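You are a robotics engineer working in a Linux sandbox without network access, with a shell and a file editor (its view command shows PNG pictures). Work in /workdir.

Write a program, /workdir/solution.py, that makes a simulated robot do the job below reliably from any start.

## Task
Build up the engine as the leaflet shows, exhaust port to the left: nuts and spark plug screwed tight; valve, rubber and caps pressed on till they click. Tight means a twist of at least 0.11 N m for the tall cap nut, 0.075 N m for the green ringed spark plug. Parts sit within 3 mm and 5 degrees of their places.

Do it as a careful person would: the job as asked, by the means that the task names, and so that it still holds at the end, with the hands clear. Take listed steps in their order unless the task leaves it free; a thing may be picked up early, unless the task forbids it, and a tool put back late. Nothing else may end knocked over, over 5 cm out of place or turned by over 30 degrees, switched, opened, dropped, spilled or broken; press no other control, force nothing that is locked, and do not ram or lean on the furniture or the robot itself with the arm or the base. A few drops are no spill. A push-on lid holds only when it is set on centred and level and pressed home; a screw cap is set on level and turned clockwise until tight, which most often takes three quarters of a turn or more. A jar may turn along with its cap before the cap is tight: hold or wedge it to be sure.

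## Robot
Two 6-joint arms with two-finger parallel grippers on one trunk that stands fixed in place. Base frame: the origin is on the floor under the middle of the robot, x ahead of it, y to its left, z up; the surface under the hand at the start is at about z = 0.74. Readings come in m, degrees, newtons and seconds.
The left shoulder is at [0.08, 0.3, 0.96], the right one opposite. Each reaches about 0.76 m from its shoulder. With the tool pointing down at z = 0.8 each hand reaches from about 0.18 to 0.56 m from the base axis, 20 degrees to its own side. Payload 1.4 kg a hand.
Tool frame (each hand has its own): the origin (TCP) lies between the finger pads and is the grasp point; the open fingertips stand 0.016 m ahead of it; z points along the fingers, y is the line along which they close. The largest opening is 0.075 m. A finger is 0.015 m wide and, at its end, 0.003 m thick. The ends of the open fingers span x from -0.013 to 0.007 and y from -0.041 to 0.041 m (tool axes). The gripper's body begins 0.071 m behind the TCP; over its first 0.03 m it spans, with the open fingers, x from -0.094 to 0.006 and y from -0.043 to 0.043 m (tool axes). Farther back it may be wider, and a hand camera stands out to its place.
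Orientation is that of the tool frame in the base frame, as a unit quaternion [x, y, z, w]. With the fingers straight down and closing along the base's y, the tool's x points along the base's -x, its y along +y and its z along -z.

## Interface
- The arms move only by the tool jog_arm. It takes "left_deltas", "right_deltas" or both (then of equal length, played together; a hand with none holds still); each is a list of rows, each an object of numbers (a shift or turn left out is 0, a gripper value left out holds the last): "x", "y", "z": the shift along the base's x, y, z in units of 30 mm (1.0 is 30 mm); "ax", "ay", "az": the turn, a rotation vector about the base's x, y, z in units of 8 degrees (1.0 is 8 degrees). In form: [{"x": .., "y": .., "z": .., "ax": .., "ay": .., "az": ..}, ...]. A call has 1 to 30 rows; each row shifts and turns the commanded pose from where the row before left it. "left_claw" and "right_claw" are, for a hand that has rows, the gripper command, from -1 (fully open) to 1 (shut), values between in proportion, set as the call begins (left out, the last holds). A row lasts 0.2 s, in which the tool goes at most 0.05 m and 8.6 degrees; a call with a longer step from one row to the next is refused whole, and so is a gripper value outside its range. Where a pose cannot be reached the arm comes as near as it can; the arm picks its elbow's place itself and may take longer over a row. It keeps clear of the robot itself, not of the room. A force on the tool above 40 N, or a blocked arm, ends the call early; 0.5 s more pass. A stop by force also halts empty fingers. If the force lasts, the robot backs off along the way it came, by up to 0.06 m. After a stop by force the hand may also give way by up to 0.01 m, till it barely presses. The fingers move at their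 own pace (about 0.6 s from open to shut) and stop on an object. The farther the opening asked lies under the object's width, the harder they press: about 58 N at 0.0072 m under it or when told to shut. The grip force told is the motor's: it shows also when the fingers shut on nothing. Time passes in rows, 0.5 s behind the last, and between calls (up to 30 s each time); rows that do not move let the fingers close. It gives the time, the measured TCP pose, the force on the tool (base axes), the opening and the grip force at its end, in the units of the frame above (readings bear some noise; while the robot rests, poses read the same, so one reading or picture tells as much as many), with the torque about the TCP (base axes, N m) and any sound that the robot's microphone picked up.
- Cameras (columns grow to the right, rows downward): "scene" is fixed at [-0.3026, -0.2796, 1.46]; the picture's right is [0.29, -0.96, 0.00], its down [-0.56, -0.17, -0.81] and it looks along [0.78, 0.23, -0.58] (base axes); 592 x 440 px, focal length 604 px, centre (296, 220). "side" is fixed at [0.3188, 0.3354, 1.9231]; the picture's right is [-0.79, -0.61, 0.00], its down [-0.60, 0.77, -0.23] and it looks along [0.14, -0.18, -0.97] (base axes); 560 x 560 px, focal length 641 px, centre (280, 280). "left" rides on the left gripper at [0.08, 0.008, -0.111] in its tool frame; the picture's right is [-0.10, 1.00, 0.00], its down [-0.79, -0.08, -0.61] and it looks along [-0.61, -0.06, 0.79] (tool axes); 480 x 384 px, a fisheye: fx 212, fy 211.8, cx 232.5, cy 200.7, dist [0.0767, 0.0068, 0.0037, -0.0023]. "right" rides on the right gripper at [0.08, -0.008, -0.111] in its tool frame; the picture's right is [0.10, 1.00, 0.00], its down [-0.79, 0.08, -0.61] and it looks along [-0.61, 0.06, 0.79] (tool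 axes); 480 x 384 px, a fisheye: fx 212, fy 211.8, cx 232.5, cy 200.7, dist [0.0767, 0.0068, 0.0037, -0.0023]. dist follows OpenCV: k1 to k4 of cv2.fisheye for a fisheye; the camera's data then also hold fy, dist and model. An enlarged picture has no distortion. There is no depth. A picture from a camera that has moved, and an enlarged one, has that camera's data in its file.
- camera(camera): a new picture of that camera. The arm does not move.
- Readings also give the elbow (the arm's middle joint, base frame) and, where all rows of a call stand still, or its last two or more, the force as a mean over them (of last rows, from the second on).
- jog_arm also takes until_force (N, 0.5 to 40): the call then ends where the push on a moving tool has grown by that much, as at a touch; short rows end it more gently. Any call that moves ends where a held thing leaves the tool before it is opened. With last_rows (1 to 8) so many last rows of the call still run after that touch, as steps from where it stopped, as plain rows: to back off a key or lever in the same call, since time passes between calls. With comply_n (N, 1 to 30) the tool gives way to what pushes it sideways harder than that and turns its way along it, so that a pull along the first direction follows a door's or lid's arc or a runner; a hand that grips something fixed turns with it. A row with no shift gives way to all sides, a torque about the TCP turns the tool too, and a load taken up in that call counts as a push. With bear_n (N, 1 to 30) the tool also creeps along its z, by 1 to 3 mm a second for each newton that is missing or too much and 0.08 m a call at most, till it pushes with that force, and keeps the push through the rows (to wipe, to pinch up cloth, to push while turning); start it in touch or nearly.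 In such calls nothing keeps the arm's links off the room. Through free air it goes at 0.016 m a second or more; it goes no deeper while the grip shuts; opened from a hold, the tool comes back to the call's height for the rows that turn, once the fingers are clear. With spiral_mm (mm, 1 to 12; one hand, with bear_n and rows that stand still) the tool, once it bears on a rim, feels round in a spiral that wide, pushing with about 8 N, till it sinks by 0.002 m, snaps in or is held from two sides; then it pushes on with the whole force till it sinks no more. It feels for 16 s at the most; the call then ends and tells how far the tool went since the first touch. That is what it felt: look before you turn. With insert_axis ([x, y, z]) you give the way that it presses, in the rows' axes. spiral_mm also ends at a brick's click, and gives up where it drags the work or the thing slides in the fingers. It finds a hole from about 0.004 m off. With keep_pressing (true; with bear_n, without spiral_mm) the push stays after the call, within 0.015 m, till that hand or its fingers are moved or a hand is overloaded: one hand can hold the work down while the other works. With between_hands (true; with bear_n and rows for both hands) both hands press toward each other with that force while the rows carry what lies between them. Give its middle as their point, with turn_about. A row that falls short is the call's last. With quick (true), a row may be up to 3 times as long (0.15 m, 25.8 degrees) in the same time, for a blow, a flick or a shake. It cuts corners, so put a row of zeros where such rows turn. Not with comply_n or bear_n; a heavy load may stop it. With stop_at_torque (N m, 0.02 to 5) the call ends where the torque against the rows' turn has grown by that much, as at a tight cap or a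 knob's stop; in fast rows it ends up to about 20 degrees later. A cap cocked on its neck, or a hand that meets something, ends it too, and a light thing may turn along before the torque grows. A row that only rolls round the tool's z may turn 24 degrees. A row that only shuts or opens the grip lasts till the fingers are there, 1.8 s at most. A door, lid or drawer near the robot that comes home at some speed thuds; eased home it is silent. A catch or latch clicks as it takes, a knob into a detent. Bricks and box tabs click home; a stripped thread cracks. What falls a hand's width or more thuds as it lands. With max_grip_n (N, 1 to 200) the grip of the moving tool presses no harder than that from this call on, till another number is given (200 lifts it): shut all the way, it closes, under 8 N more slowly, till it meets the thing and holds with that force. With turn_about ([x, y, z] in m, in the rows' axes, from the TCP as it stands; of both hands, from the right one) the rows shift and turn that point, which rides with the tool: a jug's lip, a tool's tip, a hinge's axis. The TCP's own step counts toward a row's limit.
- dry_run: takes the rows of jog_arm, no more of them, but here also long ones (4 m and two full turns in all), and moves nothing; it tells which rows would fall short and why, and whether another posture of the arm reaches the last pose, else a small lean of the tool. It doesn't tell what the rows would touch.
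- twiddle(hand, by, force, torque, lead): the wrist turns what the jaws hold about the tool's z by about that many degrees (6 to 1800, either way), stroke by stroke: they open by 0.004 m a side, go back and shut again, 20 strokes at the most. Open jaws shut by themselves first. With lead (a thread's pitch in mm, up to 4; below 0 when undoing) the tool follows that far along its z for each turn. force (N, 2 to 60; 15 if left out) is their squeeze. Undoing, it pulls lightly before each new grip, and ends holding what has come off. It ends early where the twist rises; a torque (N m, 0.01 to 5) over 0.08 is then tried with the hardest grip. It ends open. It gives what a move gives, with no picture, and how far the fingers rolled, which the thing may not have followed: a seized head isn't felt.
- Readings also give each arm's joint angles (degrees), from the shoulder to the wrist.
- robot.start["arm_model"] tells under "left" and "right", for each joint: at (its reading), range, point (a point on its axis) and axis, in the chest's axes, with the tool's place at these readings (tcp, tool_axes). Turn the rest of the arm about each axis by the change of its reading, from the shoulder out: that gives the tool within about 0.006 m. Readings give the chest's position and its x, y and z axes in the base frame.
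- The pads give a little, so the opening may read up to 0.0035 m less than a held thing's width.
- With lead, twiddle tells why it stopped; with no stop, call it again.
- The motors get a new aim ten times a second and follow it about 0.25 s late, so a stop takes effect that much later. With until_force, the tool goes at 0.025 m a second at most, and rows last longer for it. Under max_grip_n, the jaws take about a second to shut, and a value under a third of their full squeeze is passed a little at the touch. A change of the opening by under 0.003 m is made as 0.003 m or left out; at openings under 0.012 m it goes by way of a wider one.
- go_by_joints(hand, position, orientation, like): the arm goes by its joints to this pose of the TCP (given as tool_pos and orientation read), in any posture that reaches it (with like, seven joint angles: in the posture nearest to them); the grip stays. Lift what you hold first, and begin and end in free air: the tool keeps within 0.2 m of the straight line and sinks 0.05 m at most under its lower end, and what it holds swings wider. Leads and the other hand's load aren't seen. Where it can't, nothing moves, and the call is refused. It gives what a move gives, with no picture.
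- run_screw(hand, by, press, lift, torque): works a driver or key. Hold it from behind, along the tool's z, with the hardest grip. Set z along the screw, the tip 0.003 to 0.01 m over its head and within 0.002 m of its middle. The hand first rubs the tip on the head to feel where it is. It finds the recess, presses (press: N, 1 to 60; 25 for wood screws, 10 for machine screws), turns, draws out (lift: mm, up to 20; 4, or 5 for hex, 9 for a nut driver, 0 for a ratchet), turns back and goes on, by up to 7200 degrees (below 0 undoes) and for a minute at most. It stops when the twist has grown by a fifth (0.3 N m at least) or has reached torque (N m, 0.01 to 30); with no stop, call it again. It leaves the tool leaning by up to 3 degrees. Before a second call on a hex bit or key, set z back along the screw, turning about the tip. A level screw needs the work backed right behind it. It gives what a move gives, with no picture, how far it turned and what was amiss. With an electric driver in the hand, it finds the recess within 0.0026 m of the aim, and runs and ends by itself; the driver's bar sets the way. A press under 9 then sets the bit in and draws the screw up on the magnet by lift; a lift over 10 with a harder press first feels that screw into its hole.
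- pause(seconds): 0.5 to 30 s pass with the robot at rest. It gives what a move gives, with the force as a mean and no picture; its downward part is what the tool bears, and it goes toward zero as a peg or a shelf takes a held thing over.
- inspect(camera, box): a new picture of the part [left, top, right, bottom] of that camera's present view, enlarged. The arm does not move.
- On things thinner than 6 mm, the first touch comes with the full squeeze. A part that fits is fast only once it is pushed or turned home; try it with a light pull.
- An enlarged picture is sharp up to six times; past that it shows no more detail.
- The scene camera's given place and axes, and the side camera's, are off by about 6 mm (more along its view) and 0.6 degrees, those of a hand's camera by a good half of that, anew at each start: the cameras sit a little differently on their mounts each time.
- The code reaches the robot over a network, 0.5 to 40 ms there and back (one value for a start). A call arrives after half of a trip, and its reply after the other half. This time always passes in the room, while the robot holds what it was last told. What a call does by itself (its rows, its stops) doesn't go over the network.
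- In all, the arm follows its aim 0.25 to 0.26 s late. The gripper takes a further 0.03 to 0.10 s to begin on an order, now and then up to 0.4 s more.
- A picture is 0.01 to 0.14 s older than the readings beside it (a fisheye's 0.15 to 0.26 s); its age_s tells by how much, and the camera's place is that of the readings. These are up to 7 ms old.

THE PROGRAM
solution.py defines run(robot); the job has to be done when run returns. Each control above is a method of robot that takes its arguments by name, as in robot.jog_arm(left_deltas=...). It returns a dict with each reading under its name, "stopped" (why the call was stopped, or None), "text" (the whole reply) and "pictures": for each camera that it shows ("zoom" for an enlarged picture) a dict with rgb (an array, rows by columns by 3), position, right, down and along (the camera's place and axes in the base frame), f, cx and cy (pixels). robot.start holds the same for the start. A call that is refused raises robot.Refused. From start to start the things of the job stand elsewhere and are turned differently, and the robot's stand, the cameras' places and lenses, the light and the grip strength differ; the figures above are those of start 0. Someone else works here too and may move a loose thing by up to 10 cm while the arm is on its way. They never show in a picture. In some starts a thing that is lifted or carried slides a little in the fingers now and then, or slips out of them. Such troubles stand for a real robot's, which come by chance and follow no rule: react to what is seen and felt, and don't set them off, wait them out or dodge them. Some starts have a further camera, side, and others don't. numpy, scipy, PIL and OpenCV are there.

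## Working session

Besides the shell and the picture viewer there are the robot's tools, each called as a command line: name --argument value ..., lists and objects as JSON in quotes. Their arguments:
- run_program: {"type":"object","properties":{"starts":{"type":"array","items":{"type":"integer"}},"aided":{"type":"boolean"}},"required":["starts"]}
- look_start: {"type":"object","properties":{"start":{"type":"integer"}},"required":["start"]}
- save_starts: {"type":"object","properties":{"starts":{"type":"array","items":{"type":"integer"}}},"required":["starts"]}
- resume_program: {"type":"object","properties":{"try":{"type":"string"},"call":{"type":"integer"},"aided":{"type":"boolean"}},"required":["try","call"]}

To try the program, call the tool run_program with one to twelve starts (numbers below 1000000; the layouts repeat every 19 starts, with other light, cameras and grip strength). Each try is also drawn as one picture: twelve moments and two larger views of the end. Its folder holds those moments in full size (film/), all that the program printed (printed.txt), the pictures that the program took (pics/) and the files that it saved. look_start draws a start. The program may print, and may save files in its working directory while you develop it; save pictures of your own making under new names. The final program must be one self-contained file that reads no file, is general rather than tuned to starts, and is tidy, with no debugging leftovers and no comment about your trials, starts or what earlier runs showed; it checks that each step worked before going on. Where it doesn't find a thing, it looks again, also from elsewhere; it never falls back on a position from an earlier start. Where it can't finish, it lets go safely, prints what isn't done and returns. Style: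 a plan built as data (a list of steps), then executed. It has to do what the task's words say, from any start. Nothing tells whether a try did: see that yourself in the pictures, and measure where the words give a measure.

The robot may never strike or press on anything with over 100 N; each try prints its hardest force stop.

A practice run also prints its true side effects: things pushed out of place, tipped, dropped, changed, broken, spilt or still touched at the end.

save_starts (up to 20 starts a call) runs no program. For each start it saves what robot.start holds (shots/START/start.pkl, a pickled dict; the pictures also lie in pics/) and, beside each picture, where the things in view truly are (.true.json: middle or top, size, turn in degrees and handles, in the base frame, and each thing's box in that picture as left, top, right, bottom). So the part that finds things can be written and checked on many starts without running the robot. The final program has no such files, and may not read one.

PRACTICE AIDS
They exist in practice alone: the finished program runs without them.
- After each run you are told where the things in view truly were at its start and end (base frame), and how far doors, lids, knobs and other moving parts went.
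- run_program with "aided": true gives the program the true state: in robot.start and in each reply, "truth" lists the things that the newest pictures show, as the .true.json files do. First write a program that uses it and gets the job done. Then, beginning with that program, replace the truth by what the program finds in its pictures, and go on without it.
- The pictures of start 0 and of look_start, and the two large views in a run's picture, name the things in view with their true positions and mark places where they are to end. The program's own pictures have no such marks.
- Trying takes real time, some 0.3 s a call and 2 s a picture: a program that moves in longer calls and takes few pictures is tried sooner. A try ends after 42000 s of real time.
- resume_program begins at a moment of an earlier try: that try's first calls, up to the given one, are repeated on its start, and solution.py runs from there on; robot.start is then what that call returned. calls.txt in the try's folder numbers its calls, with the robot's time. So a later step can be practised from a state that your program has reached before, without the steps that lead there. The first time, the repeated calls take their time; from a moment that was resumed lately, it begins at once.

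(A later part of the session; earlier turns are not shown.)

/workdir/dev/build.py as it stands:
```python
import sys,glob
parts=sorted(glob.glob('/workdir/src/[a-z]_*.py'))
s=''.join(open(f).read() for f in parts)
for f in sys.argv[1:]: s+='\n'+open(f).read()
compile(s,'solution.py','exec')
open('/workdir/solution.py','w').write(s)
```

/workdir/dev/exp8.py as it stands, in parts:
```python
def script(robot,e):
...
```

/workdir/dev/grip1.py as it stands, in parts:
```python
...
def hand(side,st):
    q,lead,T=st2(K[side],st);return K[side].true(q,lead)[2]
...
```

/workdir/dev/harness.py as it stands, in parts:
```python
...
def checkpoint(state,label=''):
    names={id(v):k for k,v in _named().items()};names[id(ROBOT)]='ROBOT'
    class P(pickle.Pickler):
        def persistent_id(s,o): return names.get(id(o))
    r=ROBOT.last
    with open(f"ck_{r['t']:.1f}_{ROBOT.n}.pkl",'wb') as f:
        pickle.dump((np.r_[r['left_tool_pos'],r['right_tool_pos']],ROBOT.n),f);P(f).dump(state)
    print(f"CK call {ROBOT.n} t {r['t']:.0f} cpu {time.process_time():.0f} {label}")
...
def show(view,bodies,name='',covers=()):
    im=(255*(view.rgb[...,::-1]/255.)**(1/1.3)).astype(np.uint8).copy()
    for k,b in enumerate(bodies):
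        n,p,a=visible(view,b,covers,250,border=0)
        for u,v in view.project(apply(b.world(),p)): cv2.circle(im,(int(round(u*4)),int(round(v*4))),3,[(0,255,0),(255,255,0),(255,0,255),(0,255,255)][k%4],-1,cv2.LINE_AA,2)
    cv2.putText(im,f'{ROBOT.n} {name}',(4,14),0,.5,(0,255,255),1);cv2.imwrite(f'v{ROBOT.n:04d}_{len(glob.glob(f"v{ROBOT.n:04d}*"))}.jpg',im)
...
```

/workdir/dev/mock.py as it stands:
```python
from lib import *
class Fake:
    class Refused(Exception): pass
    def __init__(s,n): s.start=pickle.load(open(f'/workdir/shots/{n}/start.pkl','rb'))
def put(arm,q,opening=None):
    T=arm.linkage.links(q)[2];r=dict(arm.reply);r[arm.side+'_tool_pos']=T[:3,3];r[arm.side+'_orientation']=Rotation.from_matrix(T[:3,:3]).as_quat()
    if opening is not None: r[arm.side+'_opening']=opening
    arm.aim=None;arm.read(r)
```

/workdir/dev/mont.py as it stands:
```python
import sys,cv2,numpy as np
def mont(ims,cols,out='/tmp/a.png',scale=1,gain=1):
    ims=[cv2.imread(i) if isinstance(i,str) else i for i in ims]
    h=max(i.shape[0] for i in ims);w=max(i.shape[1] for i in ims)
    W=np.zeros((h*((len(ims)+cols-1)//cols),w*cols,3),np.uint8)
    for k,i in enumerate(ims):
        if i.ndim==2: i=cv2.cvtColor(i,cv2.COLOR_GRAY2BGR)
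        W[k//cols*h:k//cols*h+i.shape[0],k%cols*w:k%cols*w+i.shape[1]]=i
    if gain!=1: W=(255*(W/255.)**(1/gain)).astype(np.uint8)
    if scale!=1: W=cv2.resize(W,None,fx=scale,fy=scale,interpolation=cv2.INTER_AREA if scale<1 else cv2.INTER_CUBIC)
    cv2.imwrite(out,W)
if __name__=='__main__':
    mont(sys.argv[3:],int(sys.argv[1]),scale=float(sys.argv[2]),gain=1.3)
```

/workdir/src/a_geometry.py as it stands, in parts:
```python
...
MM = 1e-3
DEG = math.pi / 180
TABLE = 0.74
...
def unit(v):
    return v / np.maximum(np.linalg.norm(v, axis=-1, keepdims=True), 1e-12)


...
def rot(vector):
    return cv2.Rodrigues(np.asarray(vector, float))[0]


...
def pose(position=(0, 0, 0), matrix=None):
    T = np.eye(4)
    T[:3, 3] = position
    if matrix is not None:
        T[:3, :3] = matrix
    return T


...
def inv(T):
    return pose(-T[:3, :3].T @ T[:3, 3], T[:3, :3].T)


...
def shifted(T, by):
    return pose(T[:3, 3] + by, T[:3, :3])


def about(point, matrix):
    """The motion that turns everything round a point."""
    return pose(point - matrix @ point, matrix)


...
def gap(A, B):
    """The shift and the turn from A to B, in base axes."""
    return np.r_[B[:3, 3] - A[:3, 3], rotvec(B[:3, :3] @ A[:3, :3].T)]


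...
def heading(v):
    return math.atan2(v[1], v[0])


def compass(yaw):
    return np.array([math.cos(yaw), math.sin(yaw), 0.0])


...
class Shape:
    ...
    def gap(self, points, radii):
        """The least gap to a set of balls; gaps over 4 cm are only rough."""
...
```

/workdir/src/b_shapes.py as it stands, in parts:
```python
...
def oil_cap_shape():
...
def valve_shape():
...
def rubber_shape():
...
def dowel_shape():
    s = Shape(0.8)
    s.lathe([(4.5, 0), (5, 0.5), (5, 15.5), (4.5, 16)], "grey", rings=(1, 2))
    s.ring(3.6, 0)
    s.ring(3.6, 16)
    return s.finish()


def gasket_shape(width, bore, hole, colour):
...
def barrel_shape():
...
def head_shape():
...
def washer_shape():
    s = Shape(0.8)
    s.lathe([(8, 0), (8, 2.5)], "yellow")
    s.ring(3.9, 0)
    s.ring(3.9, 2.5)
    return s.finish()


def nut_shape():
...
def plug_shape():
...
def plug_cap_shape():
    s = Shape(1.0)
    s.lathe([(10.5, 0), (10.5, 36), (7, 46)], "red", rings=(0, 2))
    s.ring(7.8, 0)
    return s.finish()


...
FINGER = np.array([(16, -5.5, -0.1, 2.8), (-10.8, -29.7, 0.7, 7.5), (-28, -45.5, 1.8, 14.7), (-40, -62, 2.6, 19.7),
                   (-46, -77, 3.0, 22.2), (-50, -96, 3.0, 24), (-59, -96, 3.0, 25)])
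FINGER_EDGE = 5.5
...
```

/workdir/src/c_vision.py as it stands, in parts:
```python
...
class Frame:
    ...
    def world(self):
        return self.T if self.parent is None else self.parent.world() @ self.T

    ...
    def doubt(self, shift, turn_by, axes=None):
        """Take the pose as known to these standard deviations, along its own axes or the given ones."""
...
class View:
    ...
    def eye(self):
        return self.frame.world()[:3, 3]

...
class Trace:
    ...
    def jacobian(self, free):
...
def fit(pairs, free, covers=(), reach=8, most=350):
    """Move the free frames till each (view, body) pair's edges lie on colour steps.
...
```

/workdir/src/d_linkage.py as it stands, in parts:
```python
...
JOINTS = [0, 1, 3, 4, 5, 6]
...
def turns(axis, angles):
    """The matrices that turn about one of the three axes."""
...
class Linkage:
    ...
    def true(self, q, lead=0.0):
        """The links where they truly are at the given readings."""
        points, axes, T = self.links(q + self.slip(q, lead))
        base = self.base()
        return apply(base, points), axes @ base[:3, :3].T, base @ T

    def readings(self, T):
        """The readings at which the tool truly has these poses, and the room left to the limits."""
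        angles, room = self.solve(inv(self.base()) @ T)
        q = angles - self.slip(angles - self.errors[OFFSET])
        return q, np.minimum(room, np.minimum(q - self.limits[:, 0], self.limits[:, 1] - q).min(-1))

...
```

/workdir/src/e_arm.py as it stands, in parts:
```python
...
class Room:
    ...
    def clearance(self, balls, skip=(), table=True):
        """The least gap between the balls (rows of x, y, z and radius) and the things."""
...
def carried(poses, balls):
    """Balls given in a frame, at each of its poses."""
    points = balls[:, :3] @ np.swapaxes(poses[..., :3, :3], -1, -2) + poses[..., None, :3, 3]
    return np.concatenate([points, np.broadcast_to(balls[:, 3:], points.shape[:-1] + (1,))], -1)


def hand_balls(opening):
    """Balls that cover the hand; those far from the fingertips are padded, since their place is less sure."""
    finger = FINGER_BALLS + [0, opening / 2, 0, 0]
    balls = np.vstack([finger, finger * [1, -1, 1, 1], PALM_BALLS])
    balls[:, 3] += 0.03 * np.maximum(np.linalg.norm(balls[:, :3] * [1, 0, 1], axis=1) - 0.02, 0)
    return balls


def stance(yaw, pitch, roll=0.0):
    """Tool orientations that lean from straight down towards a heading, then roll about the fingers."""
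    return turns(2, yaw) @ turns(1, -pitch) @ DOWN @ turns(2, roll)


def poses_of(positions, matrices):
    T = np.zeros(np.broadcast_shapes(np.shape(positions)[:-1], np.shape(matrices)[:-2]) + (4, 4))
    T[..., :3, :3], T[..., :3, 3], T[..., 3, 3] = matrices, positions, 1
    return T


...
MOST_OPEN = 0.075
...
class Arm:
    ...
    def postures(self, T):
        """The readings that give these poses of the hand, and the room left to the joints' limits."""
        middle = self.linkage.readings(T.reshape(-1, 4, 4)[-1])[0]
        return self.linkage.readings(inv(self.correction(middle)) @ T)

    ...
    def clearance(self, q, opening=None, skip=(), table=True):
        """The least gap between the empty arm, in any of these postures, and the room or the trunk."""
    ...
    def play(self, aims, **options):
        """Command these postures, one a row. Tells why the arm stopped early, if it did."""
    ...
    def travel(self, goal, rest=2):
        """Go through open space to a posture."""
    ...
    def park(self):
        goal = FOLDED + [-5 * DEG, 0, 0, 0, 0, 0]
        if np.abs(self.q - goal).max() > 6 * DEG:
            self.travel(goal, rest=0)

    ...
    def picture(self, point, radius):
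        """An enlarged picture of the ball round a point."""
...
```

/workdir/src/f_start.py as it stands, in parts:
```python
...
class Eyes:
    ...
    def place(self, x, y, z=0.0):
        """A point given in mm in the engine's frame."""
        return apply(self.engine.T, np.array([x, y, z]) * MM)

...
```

View /tmp/a.png

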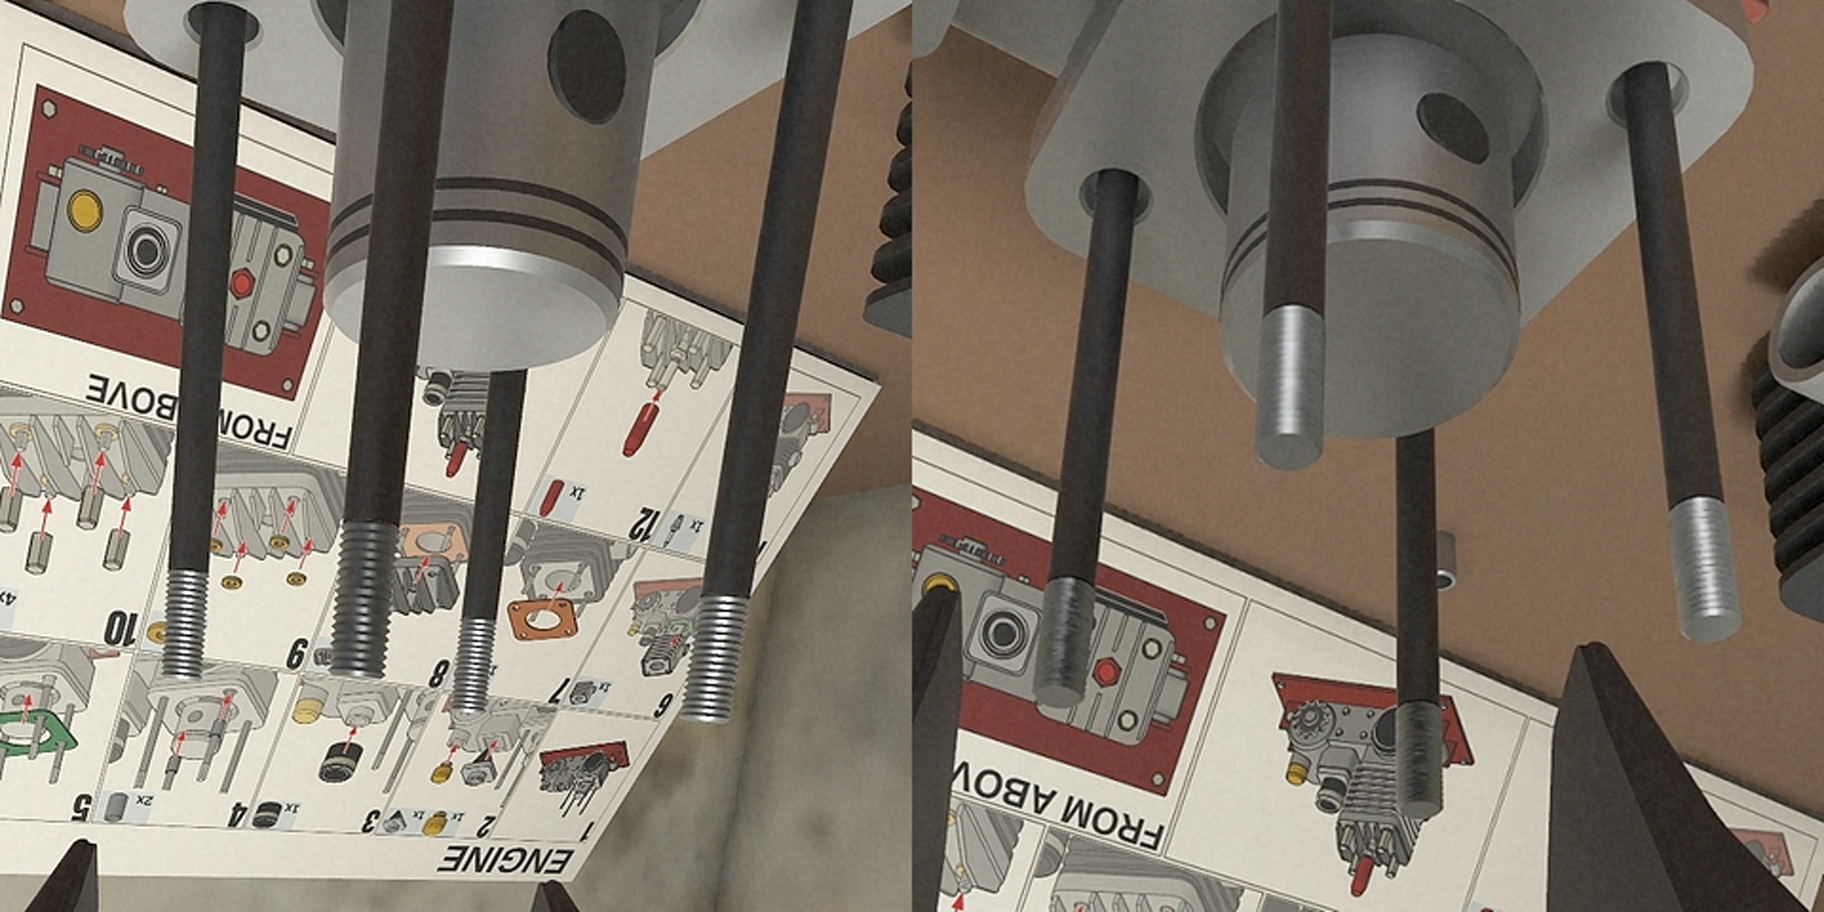

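```bash
cd /workdir
cat > src/g_parts.py <<'EOF'
# ---------------------------------------------------------------- the parts, and how they may be held

def pinch(centre, across, width, reach, leans, cost=0.0):
    """Holds that close along a line through a part (mm), with the fingertips reaching so far past it.

    A lean is the tool's angle from the part's axis; above zero the hand's camera is on the low side."""
    holds = []
    for lean in leans:
        R = stance(heading(across) - math.pi / 2, lean * DEG)
        position = np.array(centre) - R @ [-0.3 * reach, 0, 16 - reach]
        holds.append((pose(position * MM, R), width * MM, cost))
    return holds


def wall_pinch(bore, outside, top, depth, sides, leans):
    """Holds with one finger in a bore and one outside, their lowest corner so deep under the top (mm)."""
    holds = []
    blade = np.vstack([[(FINGER_EDGE, 0, -59), (FINGER_EDGE, 0, 16)], np.c_[FINGER[:, 1], 0 * FINGER[:, 1], FINGER[:, 0]]])
    for side, way, lean in itertools.product(sides, (1, -1), leans):
        out = compass(side * DEG)
        R = stance(heading(way * out) - math.pi / 2, lean * DEG)
        along, z = blade @ R.T @ np.cross(out, Z), blade @ R[2]
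        low = z.argmin()
        rim = z[low] + depth
        ends = [np.interp(rim, z[part], along[part]) for part in (slice(low, None, -1), slice(low, None))]
        inner = math.sqrt(bore ** 2 - ((ends[0] - ends[1]) / 2) ** 2)
        position = out * (inner + outside) / 2 - np.cross(out, Z) * np.mean(ends) + Z * (top - rim)
        holds.append((pose(position * MM, R), (outside - inner) * MM, abs(lean - 20) / 60))
    return holds


def lying(radius, middle, roll=0.0, slant=0.0):
    """A part on its side, with its middle over the origin."""
    return pose((0, 0, radius * MM), rot(Y * (90 + slant) * DEG) @ rot(Z * roll * DEG)) @ pose((0, 0, -middle * MM))


UPRIGHT = np.eye(4)


def upside_down(height):
    return pose((0, 0, height * MM), rot(X * math.pi))


class Kind:
    """A sort of part. Its frame has z up as it sits in the engine, and the origin at its lower end."""

    def __init__(self, name, shape, order, holds, grip, rests):
        self.name, self.shape, self.order, self.grip, self.rests = name, shape, order, grip, rests
        self.spins = poses_of(np.zeros(3), turns(2, np.arange(order or 24) * 2 * math.pi / (order or 24)))
        self.holds, self.widths, self.costs = (np.array(column) for column in zip(*holds))


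ANY_LEAN = range(-96, 104, 8)
STEEP = range(-24, 66, 6)

OIL_CAP = Kind("oil cap", oil_cap_shape(), 0, pinch((0, 0, 17), Y, 26, 5, range(-176, 181, 8)), 40,
               [UPRIGHT, upside_down(24.2), lying(13, 16)])
VALVE = Kind("valve", valve_shape(), 2,
             pinch((0, 0, 30.5), Y, 48, 4, ANY_LEAN) + pinch((0, 0, 30.5), X, 44, 4, ANY_LEAN, 0.3), 40, [UPRIGHT])
RUBBER = Kind("rubber", rubber_shape(), 0, pinch((0, 0, 21), Y, 36.7, 7, ANY_LEAN), 25,
              [UPRIGHT, upside_down(30), lying(18.3, 15)])
DOWEL = Kind("dowel", dowel_shape(), 0, pinch((0, 0, 10.5), Y, 10, 4.5, ANY_LEAN), 40, [UPRIGHT, lying(5, 8)])
BASE_GASKET = Kind("base gasket", gasket_shape(86, 26.6, 5.4, "green"), 4,
                   wall_pinch(26.6, 43, 0.75, 5.5, [0], STEEP), 20, [UPRIGHT])
BARREL = Kind("barrel", barrel_shape(), 1, wall_pinch(21.2, 47, 74, 13, [0, 90, 180, 270], STEEP), 200, [UPRIGHT])
HEAD_GASKET = Kind("head gasket", gasket_shape(80, 22, 4, "copper"), 4,
                   wall_pinch(22, 40, 0.75, 5.5, [0], STEEP), 20, [UPRIGHT])
HEAD = Kind("head", head_shape(), 2, pinch((0, 0, 27), X, 33.2, 9, STEEP), 200, [UPRIGHT])
WASHER = Kind("washer", washer_shape(), 0, pinch((0, 0, 1.25), Y, 16, 3.5, STEEP), 40, [UPRIGHT])
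NUT = Kind("nut", nut_shape(), 0, pinch((0, 0, 19), Y, 13, 3.5, ANY_LEAN), 40, [UPRIGHT, lying(6.5, 13, 30)])
PLUG = Kind("plug", plug_shape(), 0, pinch((0, 0, 46), Y, 12, 5, ANY_LEAN), 200, [lying(10.3, 35, 30)])
PLUG_CAP = Kind("plug cap", plug_cap_shape(), 0, pinch((0, 0, 27), Y, 21, 5, ANY_LEAN), 40, [UPRIGHT, lying(10.5, 23)])


class Part(Body):
    def __init__(self, kind, T):
        super().__init__(kind.name, kind.shape, T)
        self.kind, self.fitted = kind, False

    def hand_over(self, parent):
        self.T = self.world() if parent is None else inv(parent.world()) @ self.world()
        self.parent = parent


# ---------------------------------------------------------------- planning a move

LOW_BALLS = {k: hand_balls(k * MM) for k in range(0, 80, 4)}
MARGINS = (7 * MM, 4.5 * MM, 3 * MM)


def exit_way(T):
    """The most upward way in the plane of the fingers."""
    return unit(Z - T[..., 2:3, 1] * T[..., :3, 1])


class Station:
    """The ways in which one arm can hold a part at one pose, and what each costs."""

    def __init__(self, arm, part, T, rise, taking, extra=None, skip=()):
        self.arm, self.kind, self.T, self.taking, self.skip = arm, part.kind, T, taking, [part, *skip]
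        kind = part.kind
        self.poses = T @ kind.spins[None] @ kind.holds[:, None]
        self.rise = rise * exit_way(self.poses)
        self.q, room = arm.linkage.readings(self.poses)
        room = np.minimum(room, arm.linkage.readings(poses_of(self.poses[..., :3, 3] + self.rise, self.poses[..., :3, :3]))[1])
        balls = hand_balls(kind.widths.max() + 2 * MARGINS[-1])
        low = (self.poses[..., 2, :3] @ balls[:, :3].T - balls[:, 3]).min(-1) + self.poses[..., 2, 3] - TABLE
        cost = (kind.costs[:, None] / 2 + np.exp(-np.maximum(room, 0) / (8 * DEG)) * 2 + np.exp(-np.maximum(low, 0) / (1.5 * MM))
                + 0.1 * (self.q[..., 5] / 1.5) ** 2 + 0.15 * (self.q[..., 4] - math.pi / 2) ** 2
                + 3 * self.poses[..., 2, 1] ** 2 + (0 if extra is None else extra(self.poses)))
        self.costs = np.where((room > 2 * DEG) & (low > 0.3 * MM), cost, np.inf)
        self.openings = np.zeros(self.costs.shape)

    def check(self, hold, spin):
        """Add what the things round about cost."""
        T, best = self.poses[hold, spin], np.inf
        path = self.arm.linkage.readings(np.array([shifted(T, k * self.rise[hold, spin]) for k in (0, 0.3, 1)]))[0]
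        for margin in MARGINS if self.taking else MARGINS[-1:]:
            opening = min(self.kind.widths[hold] + 2 * margin, MOST_OPEN)
            balls = carried(T, hand_balls(opening))
            least = self.arm.clearance(path, opening, self.skip, table=False)
            if least > 0.3 * MM and (balls[:, 2] - balls[:, 3]).min() > TABLE + 0.3 * MM:
                cost = 2 * math.exp(-least / (2.5 * MM)) + self.taking * (MARGINS[0] - margin) * 120
                if cost < best:
                    best, self.openings[hold, spin] = cost, opening
            if least > 6 * MM or least < -6 * MM:
                break
        self.costs[hold, spin] += best
        self.openings[hold, spin] = max(self.openings[hold, spin], MM)

    def best(self, hold):
        """The best spin for a hold, once that is sure; else None."""
        spin = int(self.costs[hold].argmin())
        if self.openings[hold, spin]:
            return spin
        self.check(hold, spin)
        return None


class Move:
    """One arm's way to take a part at one station and to put it down at another."""

    def __init__(self, source, target):
        self.source, self.target, self.arm = source, target, source.arm

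    def cost(self):
        return float((self.source.costs.min(1) + self.target.costs.min(1)).min())

    def confirm(self):
        """Check the best hold against the things round about. Tells whether it already was."""
        self.hold = int((self.source.costs.min(1) + self.target.costs.min(1)).argmin())
        self.spins = [station.best(self.hold) for station in (self.source, self.target)]
        return None not in self.spins

    def settle(self):
        while self.cost() < np.inf and not self.confirm():
            pass
        return self.cost()

    def grasp(self):
        """The tool's pose in the part's frame, and how far the fingers open."""
        return inv(self.source.T) @ self.source.poses[self.hold, self.spins[0]], self.source.openings[self.hold, self.spins[0]]

    def goal(self):
        """The part's pose at the target."""
        return self.target.poses[self.hold, self.spins[1]] @ inv(self.grasp()[0])


EOF
cd dev; cat > t11.py <<'EOF'
from lib import *
from mock import *
# direct moves for truth-listed parts in all layouts
eng=pickle.load(open('eng_side.pkl','rb'));print(type(eng),list(eng.items())[0] if isinstance(eng,dict) else eng[0])
EOF
python3 t11.py
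```

```text
<class 'dict'> (0, array([[-0.71,  0.7 , -0.01,  0.5 ],
       [-0.7 , -0.71,  0.01, -0.07],
       [ 0.  ,  0.02,  1.  ,  0.73],
       [ 0.  ,  0.  ,  0.  ,  1.  ]]))
```

```bash
cd /workdir/dev; cat > exp9.py <<'EOF'
def script(robot,e):
    e.room.bodies=[e.engine]
    arm=e.arms[1];arm.other.park();log=[]
    tgt=e.place(29,-29,184+35);out=heading(tgt-arm.linkage.foot)
    def see(tag):
        v=arm.picture(e.place(0,0,140),.075);raw=arm.linkage.true(arm.q,0.)[2];h=arm.hand.doubt(.003,.01)
        r=fit([(v,e.engine)],[arm.hand],reach=16);r=fit([(v,e.engine)],[arm.hand])
        J=arm.linkage.jacobian(arm.q);w=np.array([1,1,1,.15,.15,.15]);g=gap(raw,arm.hand.T)
        print(tag,'q',(arm.q-goal)/DEG,'lead',(arm.aim-arm.q)/DEG,'jr',np.array(arm.reply['right_joint angles'])[JOINTS]-j0,'seen-raw',g[:3]*1000,g[3:]/DEG)
    T=pose(tgt,stance(out,25*DEG));goal=arm.postures(T)[0];arm.travel(goal);j0=np.array(arm.reply['right_joint angles'])[JOINTS]
    print({k:v for k,v in arm.reply.items() if k.startswith('right')})
    arm.play([goal]*2)
    for j,amp,sub in ((0,1.5,.25),(4,3,.8)):
        for sg in (1,-1,1):
            a=goal.copy();a[j]+=sg*amp*DEG;arm.play([a]*3);see(f'move{j} {sg}')
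            a[j]=arm.q[j];arm.play([a]*3);see('relax   ')
            a[j]-=sg*sub*DEG;arm.play([a]*3);see('counter ')
        arm.play([goal]*2)
    for k in range(5):
        arm.play([arm.aim]);print(arm.reply['right_tool_pos'],arm.reply['right_orientation'],arm.reply['right_joint angles'],(arm.q-goal)/DEG)
    for k in range(8):
        a=arm.aim.copy();a[5]+=.25*DEG*(-1)**k;arm.play([a]);print(arm.reply['right_tool_pos'],arm.reply['right_orientation'],arm.reply['right_joint angles'],(arm.q-goal)/DEG)
EOF
python3 build.py harness.py exp9.py
```

```text
(no output)
```

resume_program --try "017_start9" --call 43

```text
start 9: the program ran to its end; ended at 88 s after 53 calls; force stops 0; side effects: none; picture: runs/018_start9/film.png
truly, at the start (base frame, m): base gasket middle [0.32, 0.125, 0.755], turned -105.0 degrees; copper head gasket middle [0.351, 0.241, 0.755], turned -105.0 degrees; finned barrel middle [0.511, 0.103, 0.777], turned 93.0 degrees; cylinder head middle [0.511, 0.3, 0.756], turned -16.0 degrees; hollow dowel middle [0.662, 0.052, 0.748], turned -68.0 degrees; hollow dowel middle [0.408, -0.37, 0.748], turned -119.0 degrees; thick washer middle [0.308, -0.025, 0.756], turned -90.0 degrees; thick washer middle [0.308, -0.075, 0.756], turned -90.0 degrees; thick washer middle [0.308, -0.125, 0.756], turned -90.0 degrees; thick washer middle [0.308, -0.175, 0.756], turned -90.0 degrees; tall cap nut middle [0.392, -0.057, 0.752], turned 65.0 degrees; tall cap nut middle [0.405, -0.104, 0.747], turned -170.0 degrees; tall cap nut middle [0.35, -0.125, 0.761], turned -90.0 degrees; tall cap nut middle [0.293, -0.274, 0.747], turned -171.0 degrees; green ringed spark plug middle [0.586, -0.253, 0.75], turned -114.0 degrees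; plug cap middle [0.474, -0.322, 0.75], turned -133.0 degrees
truly, at the end (base frame, m): base gasket middle [0.32, 0.125, 0.755], turned -105.0 degrees; copper head gasket middle [0.351, 0.241, 0.755], turned -105.0 degrees; finned barrel middle [0.511, 0.103, 0.777], turned 93.0 degrees; cylinder head middle [0.511, 0.3, 0.756], turned -16.0 degrees; hollow dowel middle [0.662, 0.052, 0.748], turned -68.0 degrees; hollow dowel middle [0.408, -0.37, 0.748], turned -119.0 degrees; thick washer middle [0.308, -0.025, 0.756], turned -90.0 degrees; thick washer middle [0.308, -0.075, 0.756], turned -90.0 degrees; thick washer middle [0.308, -0.125, 0.756], turned -90.0 degrees; thick washer middle [0.308, -0.175, 0.756], turned -90.0 degrees; tall cap nut middle [0.392, -0.057, 0.752], turned 65.0 degrees; tall cap nut middle [0.405, -0.104, 0.747], turned -170.0 degrees; tall cap nut middle [0.35, -0.125, 0.761], turned -90.0 degrees; tall cap nut middle [0.293, -0.274, 0.747], turned -171.0 degrees; green ringed spark plug middle [0.586, -0.253, 0.75], turned -114.0 degrees; plug cap middle [0.474, -0.322, 0.75], turned -133.0 degrees
 -0.1181, 0.9579] [-0.226, 0.949, 0.038, 0.217] [24.7, 23.9, 0.0, 81.7, 49.0, 90.7, -2.2] [ 0.12  0.47 -0.09  0.24  0.79 -0.23]
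[0.4635, -0.1181, 0.9579] [-0.226, 0.949, 0.038, 0.217] [24.7, 23.9, 0.0, 81.7, 49.0, 90.7, -2.2] [ 0.12  0.47 -0.09  0.24  0.79 -0.23]
[0.4634, -0.1181, 0.9579] [-0.226, 0.949, 0.038, 0.217] [24.7, 23.9, 0.0, 81.7, 49.0, 90.7, -2.2] [ 0.12  0.45 -0.06  0.23  0.79 -0.22]
```

```bash
cd /workdir; cat runs/018_start9/log.txt
```

```text
resumed /workdir/runs/017_start9/ck_50.0_43.pkl
{'right_tool_pos': [0.4627, -0.1172, 0.9572], 'right_orientation': [-0.227, 0.949, 0.045, 0.214], 'right_ft_force': [8.0, 4.0, 1.6], 'right_mean force': [8.52, 4.82, 2.41], 'right_ft_torque': [-0.14, 0.06, 0.01], 'right_opening': 0.06, 'right_grasp_force': 0.1, 'right_joint angles': [24.5, 23.9, 0.0, 81.7, 49.0, 89.7, -2.2], 'right_elbow': [0.176, -0.2472, 1.2011], "right joints allow a turn about the tool's z of": [120.0, -120.0]}
move0 1 q [ 1.15  0.54  0.03  0.18 -0.08 -0.2 ] lead [ 0.35 -0.54 -0.03 -0.18  0.08  0.2 ] jr [1.2 0.1 0.  0.  0.  0. ] seen-raw [ 0.74 -1.56  0.05] [ 0.12  0.01 -0.12]
relax    q [ 1.06  0.55  0.01  0.2  -0.12 -0.28] lead [ 0.09 -0.55 -0.01 -0.2   0.12  0.28] jr [1.1 0.1 0.  0.  0.  0. ] seen-raw [ 0.42 -0.87  0.07] [ 0.09 -0.02 -0.1 ]
counter  q [ 0.87  0.54  0.04  0.16 -0.15 -0.23] lead [ 0.03 -0.54 -0.04 -0.16  0.15  0.23] jr [1.  0.1 0.  0.  0.  0. ] seen-raw [-0.13  0.26  0.12] [ 0.09 -0.08  0.12]
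move0 -1 q [-1.43  0.54  0.01  0.2  -0.07 -0.24] lead [-0.07 -0.54 -0.01 -0.2   0.07  0.24] jr [-1.3  0.1  0.   0.   0.1  0. ] seen-raw [-0.2   0.42  0.03] [ 0.12 -0.02  0.18]
relax    q [-1.43  0.54  0.01  0.2  -0.07 -0.24] lead [ 0.   -0.54 -0.01 -0.2   0.07  0.24] jr [-1.3  0.1  0.   0.   0.   0. ] seen-raw [-0.17  0.42  0.08] [ 0.13 -0.05  0.15]
counter  q [-1.29  0.54  0.02  0.2  -0.01 -0.12] lead [ 0.11 -0.54 -0.02 -0.2   0.01  0.12] jr [-1.2  0.1  0.   0.   0.1  0. ] seen-raw [ 0.19 -0.49  0.11] [ 0.15 -0.13  0.16]
move0 1 q [ 1.22  0.52 -0.01  0.21 -0.19 -0.24] lead [ 0.28 -0.52  0.01 -0.21  0.19  0.24] jr [ 1.3  0.1 -0.1  0.1  0.   0. ] seen-raw [ 0.71 -1.43  0.17] [ 0.09 -0.1  -0.17]
relax    q [ 1.19  0.6  -0.16  0.31 -0.06 -0.16] lead [ 0.03 -0.6   0.16 -0.31  0.06  0.16] jr [ 1.3  0.1 -0.1  0.   0.   0. ] seen-raw [ 0.4  -0.98  0.08] [ 0.18 -0.07 -0.01]
counter  q [ 1.03  0.5  -0.01  0.13 -0.22 -0.29] lead [-0.05 -0.5   0.01 -0.13  0.22  0.29] jr [ 1.2  0.1 -0.1  0.1  0.   0. ] seen-raw [-0.09 -0.23 -0.02] [ 0.06 -0.05  0.  ]
move4 1 q [ 0.24  0.53 -0.04  0.21  1.87 -0.24] lead [-0.24 -0.53  0.04 -0.21  1.13  0.24] jr [ 0.3  0.1 -0.1  0.1  1.9  0. ] seen-raw [-0.74  1.44  0.09] [0.36 0.02 0.31]
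relax    q [ 0.22  0.5   0.    0.17  1.76 -0.23] lead [-0.22 -0.5  -0.   -0.17  0.12  0.23] jr [ 0.3  0.1 -0.1  0.1  1.8  0. ] seen-raw [-0.42  0.97  0.14] [0.2  0.01 0.26]
counter  q [ 0.17  0.47  0.01  0.15  1.52 -0.22] lead [-0.17 -0.47 -0.01 -0.15 -0.44  0.22] jr [ 0.3  0.  -0.1  0.   1.7  0. ] seen-raw [-0.32  0.64 -0.01] [-0.04 -0.06  0.21]
move4 -1 q [ 0.26  0.43  0.11  0.06 -1.67 -0.13] lead [-0.26 -0.43 -0.11 -0.06 -1.33  0.13] jr [ 0.3  0.   0.   0.  -1.7  0. ] seen-raw [ 0.   -0.1   0.24] [ 0.01 -0.07  0.2 ]
relax    q [ 0.21  0.41  0.13  0.05 -1.69 -0.18] lead [-0.21 -0.41 -0.13 -0.05  0.02  0.18] jr [ 0.3  0.   0.   0.  -1.6  0. ] seen-raw [-0.15  0.62  0.23] [ 0.11 -0.03  0.22]
counter  q [ 0.19  0.49 -0.03  0.16 -1.59 -0.21] lead [-0.19 -0.49  0.03 -0.16  0.72  0.21] jr [ 0.3  0.   0.   0.  -1.5  0. ] seen-raw [-0.47  0.88  0.16] [0.2  0.05 0.22]
move4 1 q [ 0.19  0.53 -0.13  0.31  1.99 -0.19] lead [-0.19 -0.53  0.13 -0.31  1.01  0.19] jr [ 0.3  0.  -0.1  0.1  2.1  0. ] seen-raw [-0.51  1.25 -0.11] [ 0.3  -0.01  0.34]
relax    q [ 0.18  0.5  -0.09  0.28  1.87 -0.18] lead [-0.18 -0.5   0.09 -0.28  0.12  0.18] jr [ 0.3  0.  -0.1  0.1  2.   0. ] seen-raw [-0.22  0.79 -0.01] [ 0.15 -0.01  0.25]
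counter  q [ 0.19  0.5  -0.09  0.26  1.74 -0.25] lead [-0.19 -0.5   0.09 -0.26 -0.55  0.25] jr [ 0.3  0.  -0.1  0.   1.9  0. ] seen-raw [-0.21  0.34 -0.02] [ 0.05 -0.12  0.13]
[0.4634, -0.118, 0.9577] [-0.226, 0.949, 0.037, 0.217] [24.8, 23.9, 0.0, 81.7, 49.0, 90.7, -2.2] [ 0.18  0.48 -0.07  0.22  0.93 -0.19]
[0.4634, -0.118, 0.9578] [-0.226, 0.949, 0.037, 0.217] [24.8, 23.9, 0.0, 81.7, 49.0, 90.7, -2.2] [ 0.18  0.48 -0.09  0.24  0.93 -0.19]
[0.4634, -0.1181, 0.9578] [-0.226, 0.949, 0.037, 0.217] [24.8, 23.9, 0.0, 81.7, 49.0, 90.7, -2.2] [ 0.17  0.47 -0.08  0.24  0.92 -0.2 ]
[0.4634, -0.1181, 0.9578] [-0.226, 0.949, 0.037, 0.217] [24.8, 23.9, 0.0, 81.7, 49.0, 90.7, -2.2] [ 0.17  0.47 -0.08  0.24  0.92 -0.2 ]
[0.4634, -0.1181, 0.9578] [-0.226, 0.949, 0.037, 0.217] [24.8, 23.9, 0.0, 81.7, 49.0, 90.7, -2.2] [ 0.17  0.47 -0.08  0.24  0.92 -0.2 ]
[0.4634, -0.1181, 0.9578] [-0.226, 0.949, 0.037, 0.217] [24.7, 23.9, 0.0, 81.7, 49.0, 90.7, -2.2] [ 0.17  0.47 -0.08  0.24  0.92 -0.2 ]
[0.4634, -0.1181, 0.9578] [-0.226, 0.949, 0.038, 0.217] [24.7, 23.9, 0.0, 81.7, 49.0, 90.7, -2.2] [ 0.12  0.45 -0.04  0.2   0.79 -0.22]
[0.4635, -0.1181, 0.9579] [-0.226, 0.949, 0.038, 0.217] [24.7, 23.9, 0.0, 81.7, 49.0, 90.7, -2.2] [ 0.12  0.47 -0.09  0.24  0.79 -0.23]
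[0.4635, -0.1181, 0.9579] [-0.226, 0.949, 0.038, 0.217] [24.7, 23.9, 0.0, 81.7, 49.0, 90.7, -2.2] [ 0.12  0.47 -0.09  0.24  0.79 -0.23]
[0.4635, -0.1181, 0.9579] [-0.226, 0.949, 0.038, 0.217] [24.7, 23.9, 0.0, 81.7, 49.0, 90.7, -2.2] [ 0.12  0.47 -0.09  0.24  0.79 -0.23]
[0.4635, -0.1181, 0.9579] [-0.226, 0.949, 0.038, 0.217] [24.7, 23.9, 0.0, 81.7, 49.0, 90.7, -2.2] [ 0.12  0.47 -0.09  0.24  0.79 -0.23]
[0.4635, -0.1181, 0.9579] [-0.226, 0.949, 0.038, 0.217] [24.7, 23.9, 0.0, 81.7, 49.0, 90.7, -2.2] [ 0.12  0.47 -0.09  0.24  0.79 -0.23]
[0.4634, -0.1181, 0.9579] [-0.226, 0.949, 0.038, 0.217] [24.7, 23.9, 0.0, 81.7, 49.0, 90.7, -2.2] [ 0.12  0.45 -0.06  0.23  0.79 -0.22]
```

```bash
cd /workdir; wc -l src/*.py dev/*.py
```

```text
   272 src/a_geometry.py
   253 src/b_shapes.py
   236 src/c_vision.py
   143 src/d_linkage.py
   346 src/e_arm.py
   185 src/f_start.py
   168 src/g_parts.py
    13 dev/an3.py
    22 dev/an3b.py
    13 dev/an3c.py
     7 dev/an4.py
     6 dev/build.py
    31 dev/calib1.py
    14 dev/calib2.py
    16 dev/calib3.py
    40 dev/calib4.py
    34 dev/calib5.py
    52 dev/calib6.py
    32 dev/engdef.py
    39 dev/exp1.py
    15 dev/exp2.py
    35 dev/exp3.py
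    36 dev/exp4.py
    29 dev/exp5.py
    30 dev/exp6.py
    34 dev/exp7.py
    28 dev/exp8.py
    22 dev/exp9.py
    65 dev/exp_base.py
    23 dev/grip1.py
    12 dev/grip2.py
    45 dev/grip3.py
    55 dev/harness.py
    34 dev/kin0.py
    75 dev/lib.py
     8 dev/mock.py
    13 dev/mont.py
    75 dev/parts1.py
    17 dev/parts2.py
    12 dev/parts3.py
    19 dev/parts4.py
    10 dev/parts5.py
     5 dev/rec.py
    14 dev/t1.py
    13 dev/t10.py
     4 dev/t11.py
    12 dev/t2.py
    27 dev/t3.py
    12 dev/t4.py
    12 dev/t5.py
    14 dev/t6.py
     7 dev/t7.py
    10 dev/t8.py
     7 dev/t9.py
    26 dev/tri.py
  2777 total
```

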